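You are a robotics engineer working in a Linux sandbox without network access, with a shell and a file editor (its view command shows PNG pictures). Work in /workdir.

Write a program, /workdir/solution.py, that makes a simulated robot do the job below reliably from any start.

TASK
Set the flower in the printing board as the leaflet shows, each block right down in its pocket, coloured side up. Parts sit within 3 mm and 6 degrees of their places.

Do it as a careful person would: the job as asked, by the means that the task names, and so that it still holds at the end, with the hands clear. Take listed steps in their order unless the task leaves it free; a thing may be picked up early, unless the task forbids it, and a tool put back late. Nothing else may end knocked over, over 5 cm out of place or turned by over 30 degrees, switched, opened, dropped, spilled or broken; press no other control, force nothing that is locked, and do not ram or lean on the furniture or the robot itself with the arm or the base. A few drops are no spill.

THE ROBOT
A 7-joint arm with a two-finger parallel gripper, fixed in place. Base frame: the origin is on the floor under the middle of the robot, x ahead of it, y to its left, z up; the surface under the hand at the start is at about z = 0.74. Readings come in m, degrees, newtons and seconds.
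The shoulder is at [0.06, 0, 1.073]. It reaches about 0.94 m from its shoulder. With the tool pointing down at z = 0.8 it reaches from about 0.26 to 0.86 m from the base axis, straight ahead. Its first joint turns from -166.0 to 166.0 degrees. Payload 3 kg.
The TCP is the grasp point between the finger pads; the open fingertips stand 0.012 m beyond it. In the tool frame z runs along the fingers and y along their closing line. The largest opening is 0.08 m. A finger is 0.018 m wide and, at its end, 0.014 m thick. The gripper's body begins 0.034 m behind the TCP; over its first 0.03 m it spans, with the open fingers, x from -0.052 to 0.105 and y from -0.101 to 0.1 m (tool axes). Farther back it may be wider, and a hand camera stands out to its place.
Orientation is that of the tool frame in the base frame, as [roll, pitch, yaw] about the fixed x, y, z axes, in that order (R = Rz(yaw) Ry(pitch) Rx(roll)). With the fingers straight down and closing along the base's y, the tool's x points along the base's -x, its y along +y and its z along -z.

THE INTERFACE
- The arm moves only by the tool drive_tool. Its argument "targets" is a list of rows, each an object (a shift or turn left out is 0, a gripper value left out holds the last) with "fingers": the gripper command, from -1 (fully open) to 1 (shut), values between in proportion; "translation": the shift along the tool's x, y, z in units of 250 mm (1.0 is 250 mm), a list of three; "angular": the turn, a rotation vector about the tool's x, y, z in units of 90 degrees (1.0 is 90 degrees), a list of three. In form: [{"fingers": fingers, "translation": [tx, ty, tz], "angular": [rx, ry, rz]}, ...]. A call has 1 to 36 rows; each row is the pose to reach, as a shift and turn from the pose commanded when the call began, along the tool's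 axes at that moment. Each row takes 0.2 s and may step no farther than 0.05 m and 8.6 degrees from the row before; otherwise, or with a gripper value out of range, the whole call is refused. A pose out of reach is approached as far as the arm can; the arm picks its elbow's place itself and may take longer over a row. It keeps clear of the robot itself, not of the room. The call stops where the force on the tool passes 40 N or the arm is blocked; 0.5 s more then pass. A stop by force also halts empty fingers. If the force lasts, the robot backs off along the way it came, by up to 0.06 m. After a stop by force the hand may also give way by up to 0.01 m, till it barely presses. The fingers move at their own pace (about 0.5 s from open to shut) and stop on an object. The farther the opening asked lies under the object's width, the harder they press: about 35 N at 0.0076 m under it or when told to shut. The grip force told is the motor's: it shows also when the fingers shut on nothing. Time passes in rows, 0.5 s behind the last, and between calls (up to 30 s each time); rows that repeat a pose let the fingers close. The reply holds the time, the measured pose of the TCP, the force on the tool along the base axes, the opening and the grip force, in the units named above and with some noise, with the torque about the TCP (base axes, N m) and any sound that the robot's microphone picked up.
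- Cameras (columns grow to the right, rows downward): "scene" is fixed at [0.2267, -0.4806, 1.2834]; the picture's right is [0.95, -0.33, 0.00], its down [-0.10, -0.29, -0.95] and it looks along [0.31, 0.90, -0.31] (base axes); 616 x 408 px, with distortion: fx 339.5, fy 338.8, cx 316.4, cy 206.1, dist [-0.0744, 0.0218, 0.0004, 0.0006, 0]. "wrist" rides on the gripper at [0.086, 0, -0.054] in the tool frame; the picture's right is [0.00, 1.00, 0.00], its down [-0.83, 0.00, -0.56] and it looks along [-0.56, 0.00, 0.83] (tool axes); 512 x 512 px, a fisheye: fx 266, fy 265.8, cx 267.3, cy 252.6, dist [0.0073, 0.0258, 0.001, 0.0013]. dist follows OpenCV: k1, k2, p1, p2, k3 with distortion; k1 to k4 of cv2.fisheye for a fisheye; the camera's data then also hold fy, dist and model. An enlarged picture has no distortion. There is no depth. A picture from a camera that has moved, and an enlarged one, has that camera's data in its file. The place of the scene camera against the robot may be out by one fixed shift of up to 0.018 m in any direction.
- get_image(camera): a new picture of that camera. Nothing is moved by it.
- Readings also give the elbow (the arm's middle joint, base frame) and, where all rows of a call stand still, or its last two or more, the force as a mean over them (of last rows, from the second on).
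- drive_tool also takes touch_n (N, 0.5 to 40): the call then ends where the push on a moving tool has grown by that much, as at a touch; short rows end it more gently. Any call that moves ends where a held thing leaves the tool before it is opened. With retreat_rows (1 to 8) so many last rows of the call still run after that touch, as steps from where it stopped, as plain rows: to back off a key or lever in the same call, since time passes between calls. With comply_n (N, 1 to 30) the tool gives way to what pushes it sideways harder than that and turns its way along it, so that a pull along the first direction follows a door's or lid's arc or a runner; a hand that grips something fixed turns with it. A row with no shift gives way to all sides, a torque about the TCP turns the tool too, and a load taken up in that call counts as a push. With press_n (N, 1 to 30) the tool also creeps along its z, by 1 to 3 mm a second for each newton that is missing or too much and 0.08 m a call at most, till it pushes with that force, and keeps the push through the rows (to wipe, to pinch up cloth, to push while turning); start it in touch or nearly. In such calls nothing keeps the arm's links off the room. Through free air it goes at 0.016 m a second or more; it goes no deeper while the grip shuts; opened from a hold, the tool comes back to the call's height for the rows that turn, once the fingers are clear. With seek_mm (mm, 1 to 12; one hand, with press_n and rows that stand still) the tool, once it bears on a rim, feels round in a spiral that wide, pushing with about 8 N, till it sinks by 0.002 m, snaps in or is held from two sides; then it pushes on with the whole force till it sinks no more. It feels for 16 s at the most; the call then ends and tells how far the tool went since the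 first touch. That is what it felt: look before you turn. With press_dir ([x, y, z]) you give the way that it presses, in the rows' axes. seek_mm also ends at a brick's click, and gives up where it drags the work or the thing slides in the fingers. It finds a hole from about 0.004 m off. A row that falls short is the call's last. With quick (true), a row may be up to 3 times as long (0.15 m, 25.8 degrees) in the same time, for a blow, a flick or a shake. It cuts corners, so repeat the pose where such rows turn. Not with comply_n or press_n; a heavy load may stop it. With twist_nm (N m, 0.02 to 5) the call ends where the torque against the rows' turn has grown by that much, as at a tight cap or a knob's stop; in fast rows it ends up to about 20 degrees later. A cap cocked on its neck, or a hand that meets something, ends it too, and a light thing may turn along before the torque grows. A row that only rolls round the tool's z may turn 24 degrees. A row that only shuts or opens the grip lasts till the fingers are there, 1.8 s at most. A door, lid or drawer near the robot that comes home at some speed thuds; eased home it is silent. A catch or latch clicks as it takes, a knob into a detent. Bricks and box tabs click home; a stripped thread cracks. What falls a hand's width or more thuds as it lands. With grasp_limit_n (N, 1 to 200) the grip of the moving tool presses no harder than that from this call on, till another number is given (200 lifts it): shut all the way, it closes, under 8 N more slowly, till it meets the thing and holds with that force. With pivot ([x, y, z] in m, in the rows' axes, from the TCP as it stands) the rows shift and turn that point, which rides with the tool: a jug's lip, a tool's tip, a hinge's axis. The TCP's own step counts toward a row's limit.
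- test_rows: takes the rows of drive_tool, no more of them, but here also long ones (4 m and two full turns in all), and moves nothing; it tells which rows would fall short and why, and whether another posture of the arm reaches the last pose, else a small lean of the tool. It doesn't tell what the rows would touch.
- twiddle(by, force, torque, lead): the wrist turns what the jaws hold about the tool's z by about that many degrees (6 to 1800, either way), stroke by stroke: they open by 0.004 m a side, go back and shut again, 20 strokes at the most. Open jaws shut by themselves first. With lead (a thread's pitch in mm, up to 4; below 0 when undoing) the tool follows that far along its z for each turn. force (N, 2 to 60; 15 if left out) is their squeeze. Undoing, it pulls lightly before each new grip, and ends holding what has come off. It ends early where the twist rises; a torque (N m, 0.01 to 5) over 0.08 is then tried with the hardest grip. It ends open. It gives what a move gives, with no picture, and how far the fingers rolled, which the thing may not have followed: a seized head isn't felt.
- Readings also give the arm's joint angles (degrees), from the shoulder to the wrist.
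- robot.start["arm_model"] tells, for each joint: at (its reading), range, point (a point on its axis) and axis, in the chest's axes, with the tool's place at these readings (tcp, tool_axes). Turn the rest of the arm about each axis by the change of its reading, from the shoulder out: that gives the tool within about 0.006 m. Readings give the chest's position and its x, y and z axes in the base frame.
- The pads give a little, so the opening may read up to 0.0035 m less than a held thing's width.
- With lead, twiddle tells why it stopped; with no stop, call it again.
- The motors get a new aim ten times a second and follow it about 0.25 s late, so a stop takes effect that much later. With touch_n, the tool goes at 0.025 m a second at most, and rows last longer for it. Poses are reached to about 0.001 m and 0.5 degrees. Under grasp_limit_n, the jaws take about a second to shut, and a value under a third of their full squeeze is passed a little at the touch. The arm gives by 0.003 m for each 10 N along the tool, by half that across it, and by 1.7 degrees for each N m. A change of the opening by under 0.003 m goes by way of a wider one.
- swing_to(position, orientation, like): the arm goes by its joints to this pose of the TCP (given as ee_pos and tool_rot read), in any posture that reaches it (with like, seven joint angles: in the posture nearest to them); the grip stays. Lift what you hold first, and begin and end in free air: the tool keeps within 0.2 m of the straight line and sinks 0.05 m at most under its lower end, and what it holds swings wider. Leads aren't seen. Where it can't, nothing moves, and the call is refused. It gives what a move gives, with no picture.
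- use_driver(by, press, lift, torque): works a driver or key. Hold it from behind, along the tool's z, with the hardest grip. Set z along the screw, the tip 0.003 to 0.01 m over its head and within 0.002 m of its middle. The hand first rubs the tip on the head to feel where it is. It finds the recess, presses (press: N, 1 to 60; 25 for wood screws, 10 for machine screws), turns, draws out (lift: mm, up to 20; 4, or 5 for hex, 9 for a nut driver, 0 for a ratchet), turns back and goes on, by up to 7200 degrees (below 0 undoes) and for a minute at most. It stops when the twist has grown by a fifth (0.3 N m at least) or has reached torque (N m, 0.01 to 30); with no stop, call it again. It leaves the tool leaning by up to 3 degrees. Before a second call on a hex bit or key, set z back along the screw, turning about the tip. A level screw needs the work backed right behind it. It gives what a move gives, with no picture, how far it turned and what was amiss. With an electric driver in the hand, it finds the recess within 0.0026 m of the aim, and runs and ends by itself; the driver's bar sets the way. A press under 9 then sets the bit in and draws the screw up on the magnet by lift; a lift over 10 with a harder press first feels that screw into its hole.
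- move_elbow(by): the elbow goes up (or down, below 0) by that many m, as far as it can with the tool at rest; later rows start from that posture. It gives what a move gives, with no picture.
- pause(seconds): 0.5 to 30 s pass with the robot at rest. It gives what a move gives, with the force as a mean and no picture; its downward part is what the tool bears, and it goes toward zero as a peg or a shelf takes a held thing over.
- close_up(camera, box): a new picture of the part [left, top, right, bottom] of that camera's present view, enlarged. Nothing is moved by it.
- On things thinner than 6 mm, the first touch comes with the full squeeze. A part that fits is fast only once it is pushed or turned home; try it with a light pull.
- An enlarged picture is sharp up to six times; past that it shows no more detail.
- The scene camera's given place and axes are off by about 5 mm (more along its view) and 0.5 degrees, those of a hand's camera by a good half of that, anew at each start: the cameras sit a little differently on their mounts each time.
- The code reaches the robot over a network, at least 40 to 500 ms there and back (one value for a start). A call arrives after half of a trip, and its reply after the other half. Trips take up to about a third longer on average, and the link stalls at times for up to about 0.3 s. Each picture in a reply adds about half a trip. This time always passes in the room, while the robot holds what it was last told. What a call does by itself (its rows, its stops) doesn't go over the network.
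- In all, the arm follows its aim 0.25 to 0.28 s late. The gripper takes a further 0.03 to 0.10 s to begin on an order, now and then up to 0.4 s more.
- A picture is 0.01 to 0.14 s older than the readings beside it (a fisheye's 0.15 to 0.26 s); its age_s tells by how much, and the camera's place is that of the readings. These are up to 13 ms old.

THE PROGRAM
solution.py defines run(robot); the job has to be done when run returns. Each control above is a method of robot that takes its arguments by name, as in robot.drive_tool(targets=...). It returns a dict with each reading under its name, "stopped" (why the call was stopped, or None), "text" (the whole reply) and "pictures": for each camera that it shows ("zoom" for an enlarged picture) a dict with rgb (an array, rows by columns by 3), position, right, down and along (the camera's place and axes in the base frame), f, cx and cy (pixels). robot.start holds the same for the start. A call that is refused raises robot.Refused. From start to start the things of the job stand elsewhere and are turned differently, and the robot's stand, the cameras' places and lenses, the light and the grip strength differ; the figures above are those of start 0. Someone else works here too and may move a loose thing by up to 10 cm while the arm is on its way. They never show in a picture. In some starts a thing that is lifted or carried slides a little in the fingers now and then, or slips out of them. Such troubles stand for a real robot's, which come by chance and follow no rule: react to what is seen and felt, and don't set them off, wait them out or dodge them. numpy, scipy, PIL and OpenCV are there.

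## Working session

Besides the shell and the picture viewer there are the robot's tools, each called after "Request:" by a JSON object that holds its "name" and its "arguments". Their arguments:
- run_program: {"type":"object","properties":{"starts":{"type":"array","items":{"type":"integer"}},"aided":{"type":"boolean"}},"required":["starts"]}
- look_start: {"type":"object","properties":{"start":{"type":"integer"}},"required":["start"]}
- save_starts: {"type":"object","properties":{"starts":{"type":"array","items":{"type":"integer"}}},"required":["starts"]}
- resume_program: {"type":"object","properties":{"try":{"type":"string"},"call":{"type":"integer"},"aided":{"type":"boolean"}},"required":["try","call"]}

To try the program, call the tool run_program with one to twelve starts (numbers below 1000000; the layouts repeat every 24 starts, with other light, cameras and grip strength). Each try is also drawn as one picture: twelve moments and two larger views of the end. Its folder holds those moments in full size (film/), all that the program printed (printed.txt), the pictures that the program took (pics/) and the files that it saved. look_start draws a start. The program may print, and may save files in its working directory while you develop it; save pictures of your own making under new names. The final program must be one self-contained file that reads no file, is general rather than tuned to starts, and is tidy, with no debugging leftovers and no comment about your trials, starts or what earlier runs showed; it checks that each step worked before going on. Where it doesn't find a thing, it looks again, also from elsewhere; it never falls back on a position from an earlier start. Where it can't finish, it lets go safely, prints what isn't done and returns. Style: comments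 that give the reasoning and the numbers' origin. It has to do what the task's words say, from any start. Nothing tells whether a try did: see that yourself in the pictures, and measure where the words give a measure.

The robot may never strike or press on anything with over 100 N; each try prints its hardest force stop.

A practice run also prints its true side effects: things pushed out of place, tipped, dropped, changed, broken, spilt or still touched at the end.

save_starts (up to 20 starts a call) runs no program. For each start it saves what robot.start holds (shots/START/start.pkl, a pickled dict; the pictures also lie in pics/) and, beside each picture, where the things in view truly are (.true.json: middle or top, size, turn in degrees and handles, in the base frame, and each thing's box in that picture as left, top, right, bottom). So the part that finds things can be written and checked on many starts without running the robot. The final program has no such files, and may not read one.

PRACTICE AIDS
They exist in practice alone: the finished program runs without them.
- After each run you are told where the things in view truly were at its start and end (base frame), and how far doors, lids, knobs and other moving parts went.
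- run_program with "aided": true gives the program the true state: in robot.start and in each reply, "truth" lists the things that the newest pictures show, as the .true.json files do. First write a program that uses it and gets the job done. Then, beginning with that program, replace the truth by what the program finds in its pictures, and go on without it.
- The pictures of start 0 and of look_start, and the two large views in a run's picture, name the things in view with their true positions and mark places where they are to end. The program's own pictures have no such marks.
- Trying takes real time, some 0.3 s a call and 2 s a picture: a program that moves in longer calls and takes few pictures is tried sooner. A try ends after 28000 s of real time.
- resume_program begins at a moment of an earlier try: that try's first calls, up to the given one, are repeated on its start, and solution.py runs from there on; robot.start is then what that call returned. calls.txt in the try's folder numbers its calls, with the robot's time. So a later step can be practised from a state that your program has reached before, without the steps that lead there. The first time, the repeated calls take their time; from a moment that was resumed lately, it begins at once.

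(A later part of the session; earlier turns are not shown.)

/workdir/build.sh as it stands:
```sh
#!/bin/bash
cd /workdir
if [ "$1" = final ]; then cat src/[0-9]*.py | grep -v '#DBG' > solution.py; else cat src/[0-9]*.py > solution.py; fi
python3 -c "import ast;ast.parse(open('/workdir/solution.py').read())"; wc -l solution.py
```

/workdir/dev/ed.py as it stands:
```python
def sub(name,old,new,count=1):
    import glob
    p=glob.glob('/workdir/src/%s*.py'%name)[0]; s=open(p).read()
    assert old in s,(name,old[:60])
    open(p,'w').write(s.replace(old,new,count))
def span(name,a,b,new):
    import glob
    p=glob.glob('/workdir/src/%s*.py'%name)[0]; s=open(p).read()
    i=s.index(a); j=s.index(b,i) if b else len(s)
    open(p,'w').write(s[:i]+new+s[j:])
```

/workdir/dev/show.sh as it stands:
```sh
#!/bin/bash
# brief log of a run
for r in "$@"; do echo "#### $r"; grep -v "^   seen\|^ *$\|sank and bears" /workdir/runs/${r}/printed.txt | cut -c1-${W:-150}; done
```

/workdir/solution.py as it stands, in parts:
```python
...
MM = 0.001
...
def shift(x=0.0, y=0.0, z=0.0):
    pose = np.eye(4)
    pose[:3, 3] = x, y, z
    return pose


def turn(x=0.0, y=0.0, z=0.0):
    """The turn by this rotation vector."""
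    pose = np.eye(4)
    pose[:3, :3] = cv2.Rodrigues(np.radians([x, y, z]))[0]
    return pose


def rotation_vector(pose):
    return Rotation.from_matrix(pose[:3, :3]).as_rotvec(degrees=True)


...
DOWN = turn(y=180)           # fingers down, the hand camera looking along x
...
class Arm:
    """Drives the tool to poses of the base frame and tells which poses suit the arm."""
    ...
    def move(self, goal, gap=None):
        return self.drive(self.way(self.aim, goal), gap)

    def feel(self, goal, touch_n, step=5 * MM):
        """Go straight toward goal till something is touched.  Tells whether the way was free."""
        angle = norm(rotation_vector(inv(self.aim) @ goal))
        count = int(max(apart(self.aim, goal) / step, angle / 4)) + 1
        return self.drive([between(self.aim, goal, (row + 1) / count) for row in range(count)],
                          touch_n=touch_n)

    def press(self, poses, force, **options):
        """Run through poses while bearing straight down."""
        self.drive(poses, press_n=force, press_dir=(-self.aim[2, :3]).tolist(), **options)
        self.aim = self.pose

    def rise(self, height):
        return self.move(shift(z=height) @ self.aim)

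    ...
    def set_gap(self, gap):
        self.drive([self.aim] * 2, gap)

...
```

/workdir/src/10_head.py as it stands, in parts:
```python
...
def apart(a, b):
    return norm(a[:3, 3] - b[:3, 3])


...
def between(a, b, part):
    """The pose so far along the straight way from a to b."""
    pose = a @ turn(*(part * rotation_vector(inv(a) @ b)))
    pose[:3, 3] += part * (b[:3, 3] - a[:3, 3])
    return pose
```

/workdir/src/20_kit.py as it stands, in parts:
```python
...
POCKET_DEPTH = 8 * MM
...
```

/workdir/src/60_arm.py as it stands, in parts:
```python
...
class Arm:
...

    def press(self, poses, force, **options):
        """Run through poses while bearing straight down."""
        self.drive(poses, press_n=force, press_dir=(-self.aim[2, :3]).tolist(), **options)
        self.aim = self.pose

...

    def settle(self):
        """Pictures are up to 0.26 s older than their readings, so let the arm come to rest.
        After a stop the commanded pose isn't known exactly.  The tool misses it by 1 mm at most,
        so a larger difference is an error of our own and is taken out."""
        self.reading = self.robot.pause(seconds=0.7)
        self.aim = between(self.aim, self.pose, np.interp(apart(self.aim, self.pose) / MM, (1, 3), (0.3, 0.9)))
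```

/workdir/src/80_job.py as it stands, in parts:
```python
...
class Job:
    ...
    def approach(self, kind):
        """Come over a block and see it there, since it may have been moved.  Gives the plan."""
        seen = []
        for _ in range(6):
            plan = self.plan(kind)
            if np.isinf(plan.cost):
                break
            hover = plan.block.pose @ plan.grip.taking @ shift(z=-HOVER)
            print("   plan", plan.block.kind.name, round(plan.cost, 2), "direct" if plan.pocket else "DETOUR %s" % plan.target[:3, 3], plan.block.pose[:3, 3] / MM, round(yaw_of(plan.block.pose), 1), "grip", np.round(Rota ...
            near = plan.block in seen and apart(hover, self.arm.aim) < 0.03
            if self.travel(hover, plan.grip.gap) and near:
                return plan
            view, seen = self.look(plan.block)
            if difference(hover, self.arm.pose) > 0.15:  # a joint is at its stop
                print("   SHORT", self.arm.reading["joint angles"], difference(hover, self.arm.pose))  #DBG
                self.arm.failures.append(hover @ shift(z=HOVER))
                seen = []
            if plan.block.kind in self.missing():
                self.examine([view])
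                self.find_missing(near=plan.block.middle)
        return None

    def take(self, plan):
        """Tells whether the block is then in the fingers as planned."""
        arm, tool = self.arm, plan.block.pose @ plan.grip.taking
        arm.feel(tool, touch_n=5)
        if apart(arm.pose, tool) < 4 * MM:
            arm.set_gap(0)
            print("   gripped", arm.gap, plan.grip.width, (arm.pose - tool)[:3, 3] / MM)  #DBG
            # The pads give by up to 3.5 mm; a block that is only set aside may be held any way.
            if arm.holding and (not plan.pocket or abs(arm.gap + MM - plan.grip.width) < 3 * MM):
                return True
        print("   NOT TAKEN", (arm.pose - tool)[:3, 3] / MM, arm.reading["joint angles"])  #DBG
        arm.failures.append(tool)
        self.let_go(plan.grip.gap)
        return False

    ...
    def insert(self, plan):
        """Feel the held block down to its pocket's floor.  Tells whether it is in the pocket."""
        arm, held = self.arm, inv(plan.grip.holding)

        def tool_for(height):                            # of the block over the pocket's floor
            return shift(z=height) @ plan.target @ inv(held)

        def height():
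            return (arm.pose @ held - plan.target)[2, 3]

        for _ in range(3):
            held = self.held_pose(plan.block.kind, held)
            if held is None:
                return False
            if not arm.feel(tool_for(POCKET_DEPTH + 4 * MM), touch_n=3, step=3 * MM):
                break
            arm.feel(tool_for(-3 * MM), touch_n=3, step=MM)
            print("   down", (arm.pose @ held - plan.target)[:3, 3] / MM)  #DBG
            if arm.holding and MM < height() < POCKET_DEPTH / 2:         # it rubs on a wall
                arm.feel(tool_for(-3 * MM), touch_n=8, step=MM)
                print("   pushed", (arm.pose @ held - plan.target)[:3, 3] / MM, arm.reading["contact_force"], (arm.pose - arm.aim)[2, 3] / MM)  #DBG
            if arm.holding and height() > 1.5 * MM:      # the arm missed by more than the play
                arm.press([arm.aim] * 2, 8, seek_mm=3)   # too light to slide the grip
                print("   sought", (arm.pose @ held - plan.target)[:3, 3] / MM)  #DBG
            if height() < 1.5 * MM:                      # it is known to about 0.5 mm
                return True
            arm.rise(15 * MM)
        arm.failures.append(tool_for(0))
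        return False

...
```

Request:
{"name": "run_program", "arguments": {"starts": [58,48,49,51,53,55]}}

```text
start 58: the program ran to its end; ended at 480 s after 249 calls; force stops 0; side effects: none; picture: runs/018_start58/film.png
truly, at the start (base frame, m): flower centre block middle [0.33, -0.255, 0.751], turned -26.0 degrees; yellow petal block middle [0.518, -0.363, 0.752], turned 47.0 degrees; orange petal block middle [0.215, -0.516, 0.752], turned -177.0 degrees; yellow petal block middle [0.183, -0.592, 0.752], turned 13.0 degrees; orange petal block middle [0.435, -0.276, 0.752], turned -14.0 degrees; yellow petal block middle [0.315, -0.664, 0.752], turned 141.0 degrees; orange petal block middle [0.593, -0.433, 0.752], turned 62.0 degrees; stalk block middle [0.19, -0.737, 0.751], turned 131.0 degrees; leaf block middle [0.387, -0.75, 0.752], turned -46.0 degrees; leaf block middle [0.646, -0.184, 0.752], turned -110.0 degrees
truly, at the end (base frame, m): flower centre block middle [0.477, -0.548, 0.763], turned -11.0 degrees; yellow petal block middle [0.462, -0.495, 0.764], turned 105.0 degrees; orange petal block middle [0.423, -0.534, 0.764], turned 165.0 degrees; yellow petal block middle [0.53, -0.562, 0.764], turned -15.0 degrees; orange petal block middle [0.492, -0.602, 0.764], turned -76.0 degrees; yellow petal block middle [0.438, -0.587, 0.764], turned -136.0 degrees; orange petal block middle [0.517, -0.509, 0.764], turned 45.0 degrees; stalk block middle [0.388, -0.459, 0.764], turned 135.0 degrees; leaf block middle [0.419, -0.417, 0.764], turned 15.0 degrees; leaf block middle [0.346, -0.491, 0.764], turned -105.0 degrees; flower leaflet middle [0.686, -0.674, 0.873], turned -142.0 degrees
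                                                                                                                                                                                                                                                                                                                                                                                                                                                                                                                                                                                                                                                                                                                                                                                                                                                                                                                                                                                                                                                                                                                                                                                                                                                                                                                                                                                                                                                                                                                                                                                                                                                                                                                                                                                                                                                                                                                                                                                                                                                                                                                                                                                                                                                                                                                                                                                                                                                                                                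                                                                                                  .

start 48: the program ran to its end; ended at 417 s after 263 calls; force stops 0; side effects: none; picture: runs/018_start48/film.png
truly, at the start (base frame, m): flower centre block middle [0.297, 0.5, 0.751], turned -91.0 degrees; yellow petal block middle [0.396, 0.601, 0.752], turned 29.0 degrees; orange petal block middle [0.688, 0.363, 0.752], turned -137.0 degrees; yellow petal block middle [0.599, 0.223, 0.752], turned 79.0 degrees; orange petal block middle [0.225, 0.573, 0.752], turned 69.0 degrees; yellow petal block middle [0.681, 0.45, 0.752], turned -86.0 degrees; orange petal block middle [0.419, 0.689, 0.752], turned -85.0 degrees; stalk block middle [0.783, 0.188, 0.751], turned -119.0 degrees; leaf block middle [0.749, 0.391, 0.752], turned 124.0 degrees; leaf block middle [0.229, 0.739, 0.752], turned -110.0 degrees
truly, at the end (base frame, m): flower centre block middle [0.548, 0.548, 0.763], turned -104.0 degrees; yellow petal block middle [0.587, 0.509, 0.764], turned -45.0 degrees; orange petal block middle [0.509, 0.587, 0.764], turned 135.0 degrees; yellow petal block middle [0.562, 0.601, 0.764], turned 75.0 degrees; orange petal block middle [0.601, 0.562, 0.764], turned 14.0 degrees; yellow petal block middle [0.494, 0.534, 0.764], turned -165.0 degrees; orange petal block middle [0.534, 0.494, 0.764], turned -105.0 degrees; stalk block middle [0.459, 0.459, 0.764], turned -135.0 degrees; leaf block middle [0.417, 0.49, 0.764], turned 105.0 degrees; leaf block middle [0.491, 0.416, 0.764], turned -15.0 degrees; flower leaflet middle [0.707, 0.689, 0.873], turned -50.0 degrees
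                                                                                                                                                                                                                                                                                                                                                                                                                                                                                                                                                                                                                                                                                                                                                                                                                                                                                                                                                                                                                                                                                                                                                                                                                                                                                                                                                                                                                                                                                                                                                                                                                                                                                                                                                                                                                                                                                                                                                                                                                                                                                                                                                                                                                                                                                                                                                                                                                                                                                                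                                                                                                  .

start 49: the program ran to its end; ended at 424 s after 262 calls; force stops 0; side effects: none; picture: runs/018_start49/film.png
truly, at the start (base frame, m): flower centre block middle [0.656, 0.066, 0.751], turned -163.0 degrees; yellow petal block middle [0.787, 0.054, 0.752], turned 29.0 degrees; orange petal block middle [0.58, -0.337, 0.752], turned 121.0 degrees; yellow petal block middle [0.624, -0.416, 0.752], turned 101.0 degrees; orange petal block middle [0.575, 0.07, 0.752], turned -174.0 degrees; yellow petal block middle [0.691, -0.346, 0.752], turned -164.0 degrees; orange petal block middle [0.671, 0.127, 0.752], turned -171.0 degrees; stalk block middle [0.734, -0.451, 0.751], turned -55.0 degrees; leaf block middle [0.833, -0.368, 0.752], turned -12.0 degrees; leaf block middle [0.71, 0.2, 0.752], turned 40.0 degrees
truly, at the end (base frame, m): flower centre block middle [0.725, -0.15, 0.763], turned -163.0 degrees; yellow petal block middle [0.773, -0.123, 0.764], turned 30.0 degrees; orange petal block middle [0.725, -0.095, 0.764], turned 91.0 degrees; yellow petal block middle [0.677, -0.122, 0.764], turned 151.0 degrees; orange petal block middle [0.678, -0.177, 0.764], turned -150.0 degrees; yellow petal block middle [0.725, -0.205, 0.764], turned -90.0 degrees; orange petal block middle [0.772, -0.177, 0.764], turned -31.0 degrees; stalk block middle [0.598, -0.15, 0.764], turned 0.0 degrees; leaf block middle [0.591, -0.097, 0.764], turned 60.0 degrees; leaf block middle [0.592, -0.203, 0.764], turned -60.0 degrees; flower leaflet middle [1.01, -0.032, 0.873], turned -92.0 degrees
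                                                                                                                                                                                                                                                                                                                                                                                                                                                                                                                                                                                                                                                                                                                                                                                                                                                                                                                                                                                                                                                                                                                                                                                                                                                                                                                                                                                                                                                                                                                                                                                                                                                                                                                                                                                                                                                                                                                                                                                                                                                                                                                                                                                                                                                                                                                                                                                                                                                                                                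                                                                                                  .

start 51: the program ran to its end; ended at 520 s after 311 calls; force stops 0; side effects: none; picture: runs/018_start51/film.png
truly, at the start (base frame, m): flower centre block middle [0.464, 0.617, 0.751], turned -15.0 degrees; yellow petal block middle [0.497, 0.709, 0.752], turned 50.0 degrees; orange petal block middle [0.576, 0.293, 0.752], turned -141.0 degrees; yellow petal block middle [0.628, 0.161, 0.752], turned -6.0 degrees; orange petal block middle [0.308, 0.657, 0.752], turned -24.0 degrees; yellow petal block middle [0.708, 0.282, 0.752], turned -139.0 degrees; orange petal block middle [0.377, 0.704, 0.752], turned -8.0 degrees; stalk block middle [0.799, 0.297, 0.751], turned -139.0 degrees; leaf block middle [0.757, 0.402, 0.752], turned 98.0 degrees; leaf block middle [0.202, 0.718, 0.752], turned -102.0 degrees
truly, at the end (base frame, m): flower centre block middle [0.583, 0.513, 0.763], turned -30.0 degrees; yellow petal block middle [0.598, 0.565, 0.764], turned 75.0 degrees; orange petal block middle [0.569, 0.459, 0.764], turned -107.0 degrees; yellow petal block middle [0.623, 0.474, 0.764], turned -45.0 degrees; orange petal block middle [0.545, 0.552, 0.764], turned 136.0 degrees; yellow petal block middle [0.53, 0.498, 0.764], turned -165.0 degrees; orange petal block middle [0.636, 0.526, 0.764], turned 15.0 degrees; stalk block middle [0.494, 0.423, 0.764], turned -135.0 degrees; leaf block middle [0.452, 0.454, 0.764], turned 105.0 degrees; leaf block middle [0.526, 0.381, 0.764], turned -14.0 degrees; flower leaflet middle [0.71, 0.739, 0.873], turned -37.0 degrees
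                                                                                                                                                                                                                                                                                                                                                                                                                                                                                                                                                                                                                                                                                                                                                                                                                                                                                                                                                                                                                                                                                                                                                                                                                                                                                                                                                                                                                                                                                                                                                                                                                                                                                                                                                                                                                                                                                                                                                                                                                                                                                                                                                                                                                                                                                                                                                                                                                                                                                                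                                                                                                  .

start 53: the program ran to its end; ended at 518 s after 269 calls; force stops 0; side effects: none; picture: runs/018_start53/film.png
truly, at the start (base frame, m): flower centre block middle [0.505, 0.172, 0.751], turned 135.0 degrees; yellow petal block middle [0.732, 0.108, 0.752], turned -35.0 degrees; orange petal block middle [0.632, -0.215, 0.752], turned 165.0 degrees; yellow petal block middle [0.539, -0.233, 0.752], turned 118.0 degrees; orange petal block middle [0.65, 0.104, 0.752], turned 24.0 degrees; yellow petal block middle [0.812, -0.228, 0.752], turned -153.0 degrees; orange petal block middle [0.77, 0.244, 0.752], turned -14.0 degrees; stalk block middle [0.769, -0.418, 0.751], turned 0.0 degrees; leaf block middle [0.773, -0.303, 0.752], turned -95.0 degrees; leaf block middle [0.6, 0.292, 0.752], turned 24.0 degrees
truly, at the end (base frame, m): flower centre block middle [0.776, -0.05, 0.763], turned 135.0 degrees; yellow petal block middle [0.822, -0.023, 0.764], turned 30.0 degrees; orange petal block middle [0.728, -0.077, 0.764], turned -150.0 degrees; yellow petal block middle [0.728, -0.022, 0.764], turned 150.0 degrees; orange petal block middle [0.775, 0.005, 0.764], turned 90.0 degrees; yellow petal block middle [0.775, -0.105, 0.764], turned -90.0 degrees; orange petal block middle [0.822, -0.077, 0.764], turned -30.0 degrees; stalk block middle [0.648, -0.05, 0.764], turned 180.0 degrees; leaf block middle [0.641, -0.103, 0.764], turned -59.0 degrees; leaf block middle [0.64, 0.002, 0.764], turned 61.0 degrees; flower leaflet middle [1.024, -0.065, 0.873], turned -86.0 degrees
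                                                                                                                                                                                                                                                                                                                                                                                                                                                                                                                                                                                                                                                                                                                                                                                                                                                                                                                                                                                                                                                                                                                                                                                                                                                                                                                                                                                                                                                                                                                                                                                                                                                                                                                                                                                                                                                                                                                                                                                                                                                                                                                                                                                                                                                                                                                                                                                                                                                                                                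                                                                                                  .

start 55: the program ran to its end; ended at 485 s after 290 calls; force stops 0; side effects: none; picture: runs/018_start55/film.png
truly, at the start (base frame, m): flower centre block middle [0.621, 0.216, 0.751], turned 92.0 degrees; yellow petal block middle [0.715, 0.211, 0.752], turned -45.0 degrees; orange petal block middle [0.647, -0.118, 0.752], turned -17.0 degrees; yellow petal block middle [0.734, -0.189, 0.752], turned -72.0 degrees; orange petal block middle [0.606, 0.287, 0.752], turned 28.0 degrees; yellow petal block middle [0.728, -0.112, 0.752], turned -120.0 degrees; orange petal block middle [0.796, 0.263, 0.752], turned -148.0 degrees; stalk block middle [0.674, -0.411, 0.751], turned 153.0 degrees; leaf block middle [0.872, -0.295, 0.752], turned -12.0 degrees; leaf block middle [0.672, 0.374, 0.752], turned 158.0 degrees
truly, at the end (base frame, m): flower centre block middle [0.725, 0.05, 0.763], turned 91.0 degrees; yellow petal block middle [0.773, 0.078, 0.764], turned 30.0 degrees; orange petal block middle [0.773, 0.023, 0.764], turned -30.0 degrees; yellow petal block middle [0.725, -0.005, 0.764], turned -89.0 degrees; orange petal block middle [0.725, 0.104, 0.764], turned 90.0 degrees; yellow petal block middle [0.677, 0.078, 0.764], turned 150.0 degrees; orange petal block middle [0.677, 0.023, 0.764], turned -148.0 degrees; stalk block middle [0.599, 0.05, 0.764], turned -180.0 degrees; leaf block middle [0.59, 0.102, 0.764], turned 60.0 degrees; leaf block middle [0.591, -0.002, 0.764], turned -60.0 degrees; flower leaflet middle [0.979, 0.131, 0.873], turned -84.0 degrees
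                                                                                                                                                                                                                                                                                                                                                                                                                                                                                                                                                                                                                                                                                                                                                                                                                                                                                                                                                                                                                                                                                                                                                                                                                                                                                                                                                                                                                                                                                                                                                                                                                                                                                                                                                                                                                                                                                                                                                                                                                                                                                                                                                                                                                                                                                                                                                                                                                                                                                                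                                                                                                  .
```

```bash
cd /workdir; python3 dev/brief.py 18 | cut -c1-175; grep -h drift runs/018_start58/printed.txt | head -8; python3 - <<'E'
import glob,re,numpy as np
np.set_printoptions(precision=2,suppress=True,linewidth=220)
for d in sorted(glob.glob('runs/018*')):
    S={'drift':[],'sits':[]}
    for l in open(d+'/printed.txt'):
        w=l.split()
        if w and w[0] in S: S[w[0]].append([float(x) for x in re.findall(r'-?\d+\.\d*',l)])
    dr=np.array([np.linalg.norm(s[:3]) for s in S['drift']]); s=np.array(S['sits'])
    print(d[5:],'drift',np.median(dr).round(2),np.sort(dr)[-3:],'sits mean',s.mean(0),'absmax',abs(s).max(0)[:4],'min agreed',s[:,4].min())
E
```

```text
#### 018_start48 pics 58 | b0.86 l0.88 l0.78 yoyoyo ['[548.2  548.21 759.58]0.97']
  held min 0.87 sits min 0.87 seeks 6 steps 11
 pushed [ 0.45 -0.19 0.36] [0.9, 2.3, 4.4] 3.384622322601283
 sought [ 1.58 1.72 -1.55]
 plan leaf 10.92 DETOUR [0.59 0.28 0.76] [750 391 762] 124 grip [-15. -10. -0.] 0.016
filled 10 416
#### 018_start49 pics 58 | b0.91 l0.72 l0.68 yoyoyo ['[ 724.91 -149.57  759.0.98']
  held min 0.87 sits min 0.87 seeks 5 steps 11
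 gripped 0.0 0.02785108889651321 [ 0.03 -0.78 0.78]
 NOT TAKEN [ 0.03 -0.78 0.78] [11.0, 39.7, 0.6, 110, -0.4, 30.0, 3.0]
 pushed [ 0.57 -0.33 -0.31] [3.8, 1.4, 3.5] 2.6840899209282787
 plan leaf 5.26 direct [ 833 -367 762] -11.9 grip [ 0. -20. 0.] 0.016
 UNTANGLE 404 [-66.2, 31.8, 45.7, 134, -6.8, 20.5, -79.0]
 -> [-13.7, 5.9, 0.0, 120, -0.1, 53.4, 0.0] [ 0. 0.12 -0.6 ] [ 0.1 -0. -0.13]
filled 10 423
#### 018_start51 pics 68 | b0.87 l0.86 l0.79 yoyoyo ['[583.6  512.59 759.84]0.97']
  held min 0.93 sits min 0.88 seeks 6 steps 14
 pushed [0.63 0.05 0.2 ] [-1.6, -1.5, 6.1] 3.160976286381789
 plan yellow petal 4.58 direct [497 709 762] -129 grip [180 -20. 0.] 0.016
  == orange petal 185.4
 STOP 197 stopped in row 1: the held thing left the tool;  [0.5699, 0.287, 0.7974] [38.0, 32.2, -8.2, 118, 9.1, 30.2, -15.3]
  == stalk 308.8
 STOP 324 stopped in row 12: the held thing left the tool;  [0.6321, 0.3647, 0.8135] [27.0, 39.6, 5.5, 104, -3.3, 26.1, -9.4]
 lying stalk [677 355 747 ] [0. 1. 0.] [0.99, 0.99, 0.21, 0.53, 0.52]
 plan stalk 10.0 DETOUR [0.53 0.32 0.77] [677 355 747 ] -131 grip [180 0. 90.] 0.016
filled 10 519
#### 018_start53 pics 60 | b0.86 l0.92 l0.78 yoyoyo ['[775.42 -49.39 759.7 ]0.98']
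  held min 0.89 sits min 0.85 seeks 3 steps 12
 held [ 0.27 -1. 0.84] [-0.01 0.08 -4.05] 0.98
 plan stalk 4.21 direct [ 769 -418 762 ] -0.8 grip [ 0. -15. 0.] 0.016
 UNTANGLE 359 [-44.2, 49.2, 46.5, 99.2, -38.2, 65.9, -161]
 -> [-5.4, 5.9, 0.7, 120, -0.4, 53.4, 0.2] [ 0.54 -0.15 -0.1 ] [ 0.2 -0.1 -0.17]
  == leaf 422.5
 STOP 440 stopped in row 14: the held thing left the tool;  [0.645, -0.1025, 0.7977] [-27.6, 33.9, 17.1, 117, -27.7, 29.0, -107]
  == leaf 446.9
 STOP 461 stopped in row 1: the held thing left the tool;  [0.699, -0.1912, 0.7977] [-7.7, 42.8, -9.8, 98.7, 10.5, 39.4, 47.9]
filled 10 517
#### 018_start55 pics 64 | b0.89 l0.89 l0.78 yoyoyo ['[725.14  50.15 759.7 ]0.97']
  held min 0.91 sits min 0.88 seeks 5 steps 13
 pushed [0.08 0.66 0.59] [-2.7, -0.4, 6.8] 3.5904680160917524
  == yellow petal 90.3
 STOP 102 stopped in row 2: the held thing left the tool;  [0.7204, 0.2019, 0.8012] [33.1, 47.5, -18.7, 91.5, 19.3, 44.4, 50.6]
 gripped 0.0268 0.02785108889651321 [ 0.35 -0.2 -2.7 ]
 gripped 0.027 0.02785108889651321 [-1.1 3.65 -0.7 ]
 NOT TAKEN [1.29 0.93 3.81] [20.6, 63.0, -1.7, 66.0, 3.3, 46.2, -13.5]
 plan orange petal 7.62 DETOUR [0.63 0.23 0.76] [795 263 762 ] 33.6 grip [180 10. 0.] 0.016
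 plan leaf 6.62 direct [ 873 -295 762 ] -11.8 grip [ 0. -20. 0.] 0.016
 gripped 0.0288 0.029888053438433933 [ 0.76 -2.6 -0.3 ]
filled 10 484
#### 018_start58 pics 56 | b0.85 l0.75 l0.68 yoyoyo ['[ 477.31 -547.69  759.0.94']
  held min 0.94 sits min 0.9 seeks 8 steps 10
filled 10 479
   drift [-0.38  0.26  0.03]  0.183
   drift [-0.34  0.33  0.04]  0.184
   drift [-0.08  1.   -0.2 ]  0.184
   drift [-0.24  0.41  0.01]  0.164
   drift [-0.04  0.01 -0.09]  0.159
   drift [ 0.15 -0.34 -0.1 ]  0.185
   drift [-0.15  0.19  0.22]  0.182
   drift [-0.22  0.09 -0.19]  0.173
018_start48 drift 0.29 [0.6  0.64 0.79] sits mean [-0.1  -0.03  0.32  0.1   0.98] absmax [1.09 0.8  0.71 1.3 ] min agreed 0.87
018_start49 drift 0.36 [0.73 0.82 0.93] sits mean [-0.01  0.08  0.54 -0.05  0.99] absmax [0.84 0.7  1.39 1.2 ] min agreed 0.87
018_start51 drift 0.39 [0.88 0.88 1.02] sits mean [-0.17 -0.07  0.68  0.02  0.98] absmax [0.9  0.97 1.23 2.2 ] min agreed 0.88
018_start53 drift 0.42 [0.77 0.78 0.79] sits mean [ 0.04  0.01  0.57 -0.01  0.98] absmax [0.83 0.69 1.23 1.6 ] min agreed 0.85
018_start55 drift 0.29 [0.62 0.75 0.76] sits mean [-0.16  0.03  0.74 -0.01  0.99] absmax [1.07 0.82 1.13 1.8 ] min agreed 0.88
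018_start58 drift 0.51 [0.93 1.02 1.07] sits mean [-0.3  -0.02  0.5   0.06  0.99] absmax [1.   0.68 0.82 2.1 ] min agreed 0.9
```

```bash
cd /workdir && W=150 dev/show.sh 018_start55 | grep -v "drift\|routes" | sed -n 12,62p; ./build.sh; cat >> solution.py <<'E'


def run(robot):
    np.set_printoptions(precision=2, suppress=True, linewidth=200)
    arm = Arm(robot)
    for goal in (shift(0.7, 0.2, 0.85) @ DOWN, shift(0.6, -0.1, 0.85) @ turn(z=60) @ DOWN):
        arm.move(goal)
        for i in range(14):
            d = inv(goal) @ arm.pose
            print(arm.reading["clock"], d[:3, 3] / MM, rotation_vector(d))
            arm.reading = robot.pause(seconds=0.5)
E
```

```text
   down [-0.92  0.66  2.19]
   pushed [0.08 0.66 0.59] [-2.7, -0.4, 6.8] 3.5904680160917524
   sits [0.02 0.16 0.56] 0.4 1.0
== yellow petal 90.3
   plan yellow petal 0.55 direct [715.74 211.33 762.7 ] 135.4 grip [180.  -0.   0.] 0.016
   plan yellow petal 0.18 direct [714.83 210.6  762.7 ] 134.8 grip [180.  -0.   0.] 0.016
   gripped 0.0265 0.02785108889651321 [-0.65 -0.45  2.  ]
   STOP 102.6 stopped in row 2: the held thing left the tool; the commanded pose is now the measured one [0.7204, 0.2019, 0.8012] [33.1, 47.5, -18.7, 
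== yellow petal 106.2
   plan yellow petal 0.37 direct [713.84 203.8  762.7 ] 139.3 grip [180.  -0.   0.] 0.016
   plan yellow petal 0.17 direct [714.   203.62 762.7 ] 140.8 grip [180.  -0.   0.] 0.016
   gripped 0.0268 0.02785108889651321 [ 0.28 -0.73  0.1 ]
   held [ 0.66 -0.51  0.46] [-0.   -0.07 -0.33] 0.94
   down [-1.11 -0.47  7.35]
   sought [0.46 0.51 1.2 ]
   sits [-1.07 -0.24  0.79] -0.1 1.0
== yellow petal 143.0
   plan yellow petal 0.65 direct [ 728.39 -111.62  762.7 ] 60.2 grip [ 0. -0.  0.] 0.016
   gone yellow petal [ 728.39 -111.62  762.7 ] False 0.0
   plan yellow petal 0.36 direct [ 680.1  -175.36  762.7 ] 58.0 grip [ 0. -0.  0.] 0.016
   plan yellow petal 0.2 direct [ 680.36 -175.2   762.7 ] 58.4 grip [ 0. -0.  0.] 0.016
   gripped 0.0266 0.02785108889651321 [-0.49  1.17  0.5 ]
   held [-1.05 -0.19 -0.44] [-0.   -1.   -2.62] 0.91
   down [ 0.21 -0.43  0.94]
   sits [-0.35  0.17  0.78] -0.1 1.0
== yellow petal 177.6
   plan yellow petal 0.67 direct [ 734.63 -189.04  762.7 ] 107.0 grip [180.  -0.   0.] 0.016
   plan yellow petal 0.05 direct [ 734.06 -189.48  762.7 ] 107.4 grip [180.  -0.   0.] 0.016
   gripped 0.0266 0.02785108889651321 [ 2.08 -0.07  1.2 ]
   held [ 1.93 -0.39 -0.2 ] [-0.    1.13 -0.7 ] 0.91
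   down [-0.37  1.22  7.34]
   sought [0.76 0.42 0.7 ]
   sits [ 0.35 -0.58  0.67] -0.3 1.0
== orange petal 214.4
   plan orange petal 0.56 direct [606.33 287.91 762.7 ] -151.5 grip [180.  -0.   0.] 0.016
   plan orange petal 0.15 direct [606.42 287.38 762.7 ] -151.9 grip [180.  -0.   0.] 0.016
   gripped 0.0268 0.02785108889651321 [ 0.35 -0.2  -2.7 ]
   held [-0.01 -0.11  3.06] [0.   0.11 0.05] 0.99
   down [-0.22 -0.17  0.89]
   sits [ 0.49 -0.13  1.08] -0.1 1.0
== orange petal 246.1
   plan orange petal 0.27 direct [ 646.55 -117.87  762.7 ] 162.6 grip [180.  -0.   0.] 0.016
   plan orange petal 0.04 direct [ 646.76 -118.09  762.7 ] 162.5 grip [180.  -0.   0.] 0.016
   gripped 0.027 0.02785108889651321 [-1.1   3.65 -0.7 ]
   held [-1.5  -0.28  1.11] [-0.    1.3   0.04] 0.95
   down [0.44 0.37 0.26]
   sits [-0.05 -0.52  1.02] -0.3 1.0
== orange petal 277.4
   plan orange petal 0.69 direct [796.42 263.29 762.7 ] 31.3 grip [ 0. -5.  0.] 0.016
   plan orange petal 0.18 direct [796.25 263.37 762.7 ] 31.3 grip [ 0. -5.  0.] 0.016
   NOT TAKEN [1.29 0.93 3.81] [20.6, 63.0, -1.7, 66.0, 3.3, 46.2, -13.5]
1455 solution.py
```

Request:
{"name": "run_program", "arguments": {"starts": [55], "aided": true}}

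```text
start 55: the program ran to its end; ended at 39 s after 30 calls; force stops 0; side effects: none; picture: runs/019_start55/film.png
truly, at the start (base frame, m): flower centre block middle [0.621, 0.216, 0.751], turned 92.0 degrees; yellow petal block middle [0.715, 0.211, 0.752], turned -45.0 degrees; orange petal block middle [0.647, -0.118, 0.752], turned -17.0 degrees; yellow petal block middle [0.734, -0.189, 0.752], turned -72.0 degrees; orange petal block middle [0.606, 0.287, 0.752], turned 28.0 degrees; yellow petal block middle [0.728, -0.112, 0.752], turned -120.0 degrees; orange petal block middle [0.796, 0.263, 0.752], turned -148.0 degrees; stalk block middle [0.674, -0.411, 0.751], turned 153.0 degrees; leaf block middle [0.872, -0.295, 0.752], turned -12.0 degrees; leaf block middle [0.672, 0.374, 0.752], turned 158.0 degrees
truly, at the end (base frame, m): flower centre block middle [0.621, 0.216, 0.751], turned 92.0 degrees; yellow petal block middle [0.715, 0.211, 0.752], turned -45.0 degrees; orange petal block middle [0.647, -0.118, 0.752], turned -17.0 degrees; yellow petal block middle [0.734, -0.189, 0.752], turned -72.0 degrees; orange petal block middle [0.606, 0.287, 0.752], turned 28.0 degrees; yellow petal block middle [0.728, -0.112, 0.752], turned -120.0 degrees; orange petal block middle [0.796, 0.263, 0.752], turned -148.0 degrees; leaf block middle [0.872, -0.295, 0.752], turned -12.0 degrees; leaf block middle [0.672, 0.374, 0.752], turned 158.0 degrees; flower leaflet middle [0.979, 0.131, 0.873], turned -84.0 degrees
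3.6 [-0.3  3.6  1.8] [ 0.1  0.1 -0. ]
4.8 [-0.2  3.1  2. ] [0. 0. 0.]
6.0 [-0.2  3.2  2.1] [0. 0. 0.]
7.1 [-0.2  3.2  2.1] [0. 0. 0.]
8.3 [-0.2  3.2  2.1] [0. 0. 0.]
9.5 [-0.2  3.2  2.1] [0. 0. 0.]
10.6 [-0.2  3.1  2.1] [0. 0. 0.]
11.8 [-0.2  3.1  2.1] [0. 0. 0.]
13.0 [-0.2  3.1  2.1] [0. 0. 0.]
14.2 [-0.2  3.1  2.1] [0. 0. 0.]
15.4 [-0.2  3.2  2.1] [0. 0. 0.]
16.6 [-0.2  3.2  2.1] [0. 0. 0.]
17.8 [-0.2  3.1  2.1] [0. 0. 0.]
19.0 [-0.2  3.1  2.1] [0. 0. 0.]
22.9 [-1.41  1.16  0.6 ] [ 0.2 -0.2 -0.1]
24.0 [-1.46  1.07  0.8 ] [ 0.2 -0.1  0. ]
25.2 [-1.46  1.07  0.8 ] [ 0.2 -0.1  0. ]
26.4 [-1.46  1.07  0.8 ] [ 0.2 -0.1  0. ]
27.6 [-1.46  1.07  0.8 ] [ 0.2 -0.1  0. ]
28.7 [-1.46  1.07  0.8 ] [ 0.2 -0.1  0. ]
29.9 [-1.46  1.07  0.8 ] [ 0.2 -0.1  0. ]
31.1 [-1.46  1.07  0.8 ] [ 0.2 -0.1  0. ]
32.3 [-1.46  1.07  0.8 ] [ 0.2 -0.1  0. ]
33.5 [-1.46  1.07  0.8 ] [ 0.2 -0.1  0. ]
34.6 [-1.46  1.07  0.8 ] [ 0.2 -0.1  0. ]
35.8 [-1.46  1.07  0.8 ] [ 0.2 -0.1  0. ]
37.0 [-1.46  1.07  0.8 ] [ 0.2 -0.1  0. ]
38.1 [-1.46  1.07  0.8 ] [ 0.2 -0.1  0. ]
```

```bash
cd /workdir && ./build.sh; cat >> solution.py <<'E'


def run(robot):
    np.set_printoptions(precision=1, suppress=True, linewidth=200)
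    arm = Arm(robot)
    def err(tag): return "%s %s" % (tag, (arm.pose - arm.aim)[:3, 3] / MM)
    for goal in (shift(0.7, 0.2, 0.87) @ DOWN, shift(0.6, -0.1, 0.87) @ turn(z=60) @ DOWN, shift(0.62, 0.28, 0.87) @ turn(z=30) @ DOWN, shift(0.64, -0.12, 0.87) @ turn(z=-20) @ DOWN, shift(0.78, 0.26, 0.87) @ turn(z=30) @ DOWN, shift(0.62, 0.1, 0.92) @ DOWN, shift(0.64, -0.12, 0.87) @ turn(z=-20) @ DOWN):
        arm.move(goal); out = [err("move")]
        arm.reading = robot.pause(seconds=1.5); out.append(err("pause"))
        arm.move(goal); out.append(err("again"))
        arm.move(goal); out.append(err("again"))
        arm.feel(shift(z=-0.04) @ goal, 5); out.append(err("down"))
        arm.set_gap(0); out.append(err("shut"))
        arm.rise(0.04); out.append(err("up")); arm.set_gap(0.05)
        print(" ".join(out))
E
```

```text
1455 solution.py
```

Request:
{"name": "run_program", "arguments": {"starts": [55], "aided": true}}

```text
start 55: the program ran to its end; ended at 96 s after 56 calls; force stops 0; side effects: none; picture: runs/020_start55/film.png
truly, at the start (base frame, m): flower centre block middle [0.621, 0.216, 0.751], turned 92.0 degrees; yellow petal block middle [0.715, 0.211, 0.752], turned -45.0 degrees; orange petal block middle [0.647, -0.118, 0.752], turned -17.0 degrees; yellow petal block middle [0.734, -0.189, 0.752], turned -72.0 degrees; orange petal block middle [0.606, 0.287, 0.752], turned 28.0 degrees; yellow petal block middle [0.728, -0.112, 0.752], turned -120.0 degrees; orange petal block middle [0.796, 0.263, 0.752], turned -148.0 degrees; stalk block middle [0.674, -0.411, 0.751], turned 153.0 degrees; leaf block middle [0.872, -0.295, 0.752], turned -12.0 degrees; leaf block middle [0.672, 0.374, 0.752], turned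 158.0 degrees
truly, at the end (base frame, m): flower centre block middle [0.621, 0.216, 0.751], turned 92.0 degrees; yellow petal block middle [0.715, 0.211, 0.752], turned -45.0 degrees; orange petal block middle [0.647, -0.118, 0.752], turned -17.0 degrees; yellow petal block middle [0.734, -0.189, 0.752], turned -72.0 degrees; orange petal block middle [0.606, 0.287, 0.752], turned 28.0 degrees; yellow petal block middle [0.728, -0.112, 0.752], turned -120.0 degrees; orange petal block middle [0.796, 0.263, 0.752], turned -148.0 degrees; stalk block middle [0.674, -0.411, 0.751], turned 153.0 degrees; leaf block middle [0.872, -0.295, 0.752], turned -12.0 degrees; leaf block middle [0.672, 0.374, 0.752], turned 158.0 degrees; flower leaflet middle [0.979, 0.131, 0.873], turned -84.0 degrees
move [ 0.6  2.9 -0.6] pause [ 0.5  2.8 -0.7] again [ 0.5  2.8 -0.7] again [ 0.5  2.8 -0.7] down [ 0.1 -0.3  0. ] shut [ 0.  -0.4  0.1] up [-0.2 -1.5  0.7]
move [ 1.9 -1.4  3.4] pause [ 2.1 -1.9  3.1] again [ 2.1 -1.9  3.1] again [ 2.1 -1.9  3.1] down [-1.   0.4  1. ] shut [-1.1  0.4  1. ] up [0.2 1.  0.3]
move [ 0.8 -0.2  0. ] pause [ 0.8 -0.3  0. ] again [ 0.8 -0.3  0. ] again [ 0.8 -0.3  0. ] down [ 0.4  0.3 -0.8] shut [ 0.4  0.  -0.9] up [ 0.  -0.2  0.3]
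move [-0.9 -1.6  1.6] pause [-1.2 -1.2  1.8] again [-1.2 -1.2  1.8] again [-1.2 -1.2  1.8] down [ 0.3  0.1 -1. ] shut [ 0.3  0.  -1. ] up [-0.2 -1.6  0.5]
move [-0.3  3.3  2.3] pause [-0.2  3.   2.7] again [-0.2  3.   2.7] again [-0.2  3.   2.7] down [0.7 0.1 0.8] shut [0.6 0.2 0.8] up [ 0.8 -1.4  1.6]
move [ 1.4 -1.9  0.6] pause [ 1.7 -1.6  0.8] again [ 1.7 -1.6  0.7] again [ 1.7 -1.6  0.7] down [ 0.3  0.1 -0.7] shut [ 0.2  0.1 -0.7] up [ 0.  -0.1  1. ]
move [-1.1 -0.4 -0.5] pause [-1.6  0.6 -0.5] again [-1.6  0.6 -0.5] again [-1.6  0.6 -0.5] down [ 0.  -0.3 -0.1] shut [ 0.  -0.3  0. ] up [-0.1  1.2  0.6]
```

```bash
cd /workdir && ./build.sh; cat >> solution.py <<'E'


def run(robot):
    np.set_printoptions(precision=1, suppress=True, linewidth=200)
    arm = Arm(robot)
    def err(tag): return "%s %s" % (tag, (arm.pose - arm.aim)[:3, 3] / MM)
    def rot(): return "rot %s" % rotation_vector(arm.pose @ inv(arm.aim))
    for i in range(8):
        goal = shift(0.53, (0.25, -0.2)[i % 2], 0.81) @ turn(z=(40, -30, 10)[i % 3]) @ DOWN
        arm.move(shift(z=0.03) @ goal); out = [err("move")]
        arm.feel(shift(z=-0.03) @ goal, 5); out += [err("down"), rot()]
        arm.feel(shift(z=-0.045) @ goal, 5, step=MM); out += [err("slow")]
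        arm.feel(shift(z=-0.07) @ goal, 3, step=MM); out.append("touch %s %s" % (arm.reading["ee_pos"][2], arm.reading["contact_force"][2]))
        if i >= 4:
            arm.press([arm.aim] * 2, 8, seek_mm=1); out.append("seek %s %s" % (arm.reading["contact_force"], (arm.reading["stopped"] or "")[-20:]))
        arm.feel(shift(z=0.02) @ arm.aim, 5); out += [err("up"), rot()]
        arm.rise(0.06)
        print(" ".join(out))
E
```

```text
1455 solution.py
```

Request:
{"name": "run_program", "arguments": {"starts": [55], "aided": true}}

```text
start 55: the program ran to its end; ended at 188 s after 52 calls; force stops 3, the hardest at 40 N; side effects: none; picture: runs/021_start55/film.png
truly, at the start (base frame, m): flower centre block middle [0.621, 0.216, 0.751], turned 92.0 degrees; yellow petal block middle [0.715, 0.211, 0.752], turned -45.0 degrees; orange petal block middle [0.647, -0.118, 0.752], turned -17.0 degrees; yellow petal block middle [0.734, -0.189, 0.752], turned -72.0 degrees; orange petal block middle [0.606, 0.287, 0.752], turned 28.0 degrees; yellow petal block middle [0.728, -0.112, 0.752], turned -120.0 degrees; orange petal block middle [0.796, 0.263, 0.752], turned -148.0 degrees; stalk block middle [0.674, -0.411, 0.751], turned 153.0 degrees; leaf block middle [0.872, -0.295, 0.752], turned -12.0 degrees; leaf block middle [0.672, 0.374, 0.752], turned 158.0 degrees
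truly, at the end (base frame, m): flower centre block middle [0.621, 0.216, 0.751], turned 92.0 degrees; yellow petal block middle [0.715, 0.211, 0.752], turned -45.0 degrees; orange petal block middle [0.647, -0.118, 0.752], turned -17.0 degrees; yellow petal block middle [0.734, -0.189, 0.752], turned -72.0 degrees; orange petal block middle [0.606, 0.287, 0.752], turned 28.0 degrees; yellow petal block middle [0.728, -0.112, 0.752], turned -120.0 degrees; orange petal block middle [0.796, 0.263, 0.752], turned -148.0 degrees; stalk block middle [0.674, -0.411, 0.751], turned 153.0 degrees; leaf block middle [0.872, -0.295, 0.752], turned -12.0 degrees; leaf block middle [0.672, 0.374, 0.752], turned 158.0 degrees
move [ 0.7  2.2 -0.5] down [ 0.6 -0.9 -0.5] rot [-0.1  0.1 -0.2] slow [-0.5  0.3 -0.2] touch 0.7522 1.1 up [-1.  -0.1 -0.4] rot [0. 0. 0.]
   STOP 33.0 stopped in row 15: the force on the tool passed its limit at 40 N (the readings are from after the stop); the commanded pose is now the measured one [0.5302, -0.1988, 0.7524] [-0.1, 32.9, -18.6, 131.0, 30.4, 19.9, -14.9]
move [ 2.1  1.  -1.5] down [ 1.6  0.  -0.1] rot [-0.  -0.1  0.1] slow [ 0.8 -0.5 -0.7] touch 0.7524 0.9 up [-1.4  0.8  0.3] rot [0. 0. 0.]
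move [ 0.2  1.7 -0.4] down [-0.1 -0.5  0.5] rot [0.1 0.1 0.2] slow [ 1.4 -0.3 -0.8] touch 0.7527 -0.9 up [ 1.6 -0.4  0.3] rot [ 0.1  0.  -0. ]
move [-1.   2.1  0.8] down [-1.4 -0.9  0.4] rot [-0.1 -0.1 -0.4] slow [-1.4  0.1 -0.2] touch 0.7523 0.0 up [-0.5 -0.8 -1.4] rot [ 0.  0. -0.]
move [-2.1  0.7 -1. ] down [-3.1  0.3 -0.4] rot [ 0.  -0.1  0.4] slow [-2.8 -1.4 -0.5] touch 0.7523 1.0 seek [2.2, -0.7, 7.9]  up [-0.6  0.2 -2.2] rot [-0.   0.   0.4]
   STOP 125.9 stopped in row 2: the force on the tool passed its limit at 40 N (the readings are from after the stop); the commanded pose is now the measured one [0.5346, -0.1985, 0.7522] [-7.3, 32.0, -12.5, 130.9, 20.3, 18.9, -47.4]
move [ 2.6  1.7 -4.1] down [ 4.  -1.  -3.2] rot [0.2 0.  0.8] slow [ 4.2 -0.8 -3.2] touch 0.7524 -0.1 seek [-0.3, 0.7, 2.8] now the measured one up [ 0.6 -0.3  1. ] rot [ 0.  -0.  -0.1]
move [-0.9 -0.5 -0.8] down [ 0.7 -0.3  0.6] rot [-0.2  0.1 -0.1] slow [ 0.1 -1.2  0.5] touch 0.7524 -0.4 seek [-2.7, -1.6, 7.9]  up [ 0.3  0.3 -3.2] rot [ 0.1 -0.1 -1. ]
   STOP 184.9 stopped in row 2: the force on the tool passed its limit at 40 N (the readings are from after the stop); the commanded pose is now the measured one [0.5221, -0.2003, 0.7525] [-4.1, 31.6, -15.5, 132.7, 26.1, 18.5, -10.4]
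move [-8.  -0.6 -1.7] down [-6.7  0.3 -2. ] rot [ 0.1 -0.1 -1.1] slow [-7.1  1.  -3.3] touch 0.7525 -0.6 seek [0.5, 0.0, -0.5] now the measured one up [ 0.8  0.5 -0.8] rot [ 0.  -0.1 -0. ]
```

```bash
cd /workdir/dev && python3 - <<'E'
from ed import *
span('60','    def settle(self):',None,'''    def settle(self):
        """Pictures are up to 0.26 s older than their readings, so let the arm come to rest."""
        self.reading = self.robot.pause(seconds=1.3)
        if apart(self.aim, self.pose) > 6 * MM:          # more than any move misses its aim by
            self.aim = self.pose


''')
sub('60','''    def press(self, poses, force, **options):''','''    def ease(self, goal):
        """Feel the way to a pose in free air.  After a stop the commanded pose isn't known exactly.
        So slow a move misses it by 1 mm at most, so a larger miss is our own and is taken out."""
        free = self.feel(goal, touch_n=4, step=4 * MM)
        part = np.interp(apart(self.aim, self.pose), (MM, 3 * MM), (0.4, 0.95))
        self.aim = between(self.aim, self.pose, part)
        return free

    def press(self, poses, force, **options):''')
sub('80','''        arm.feel(tool, touch_n=5)
        if apart''','''        if arm.ease(tool @ shift(z=-0.02)):
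            arm.feel(tool, touch_n=5, step=3 * MM)
        if apart''')
sub('80','''if not arm.feel(tool_for(POCKET_DEPTH + 4 * MM), touch_n=3, step=3 * MM):''','''if not arm.ease(tool_for(POCKET_DEPTH + 4 * MM)):''')
sub('80','> 0.15:  # a joint','> 0.25:  # a joint')
E
cd ..; ./build.sh
```

```text
1463 solution.py
```

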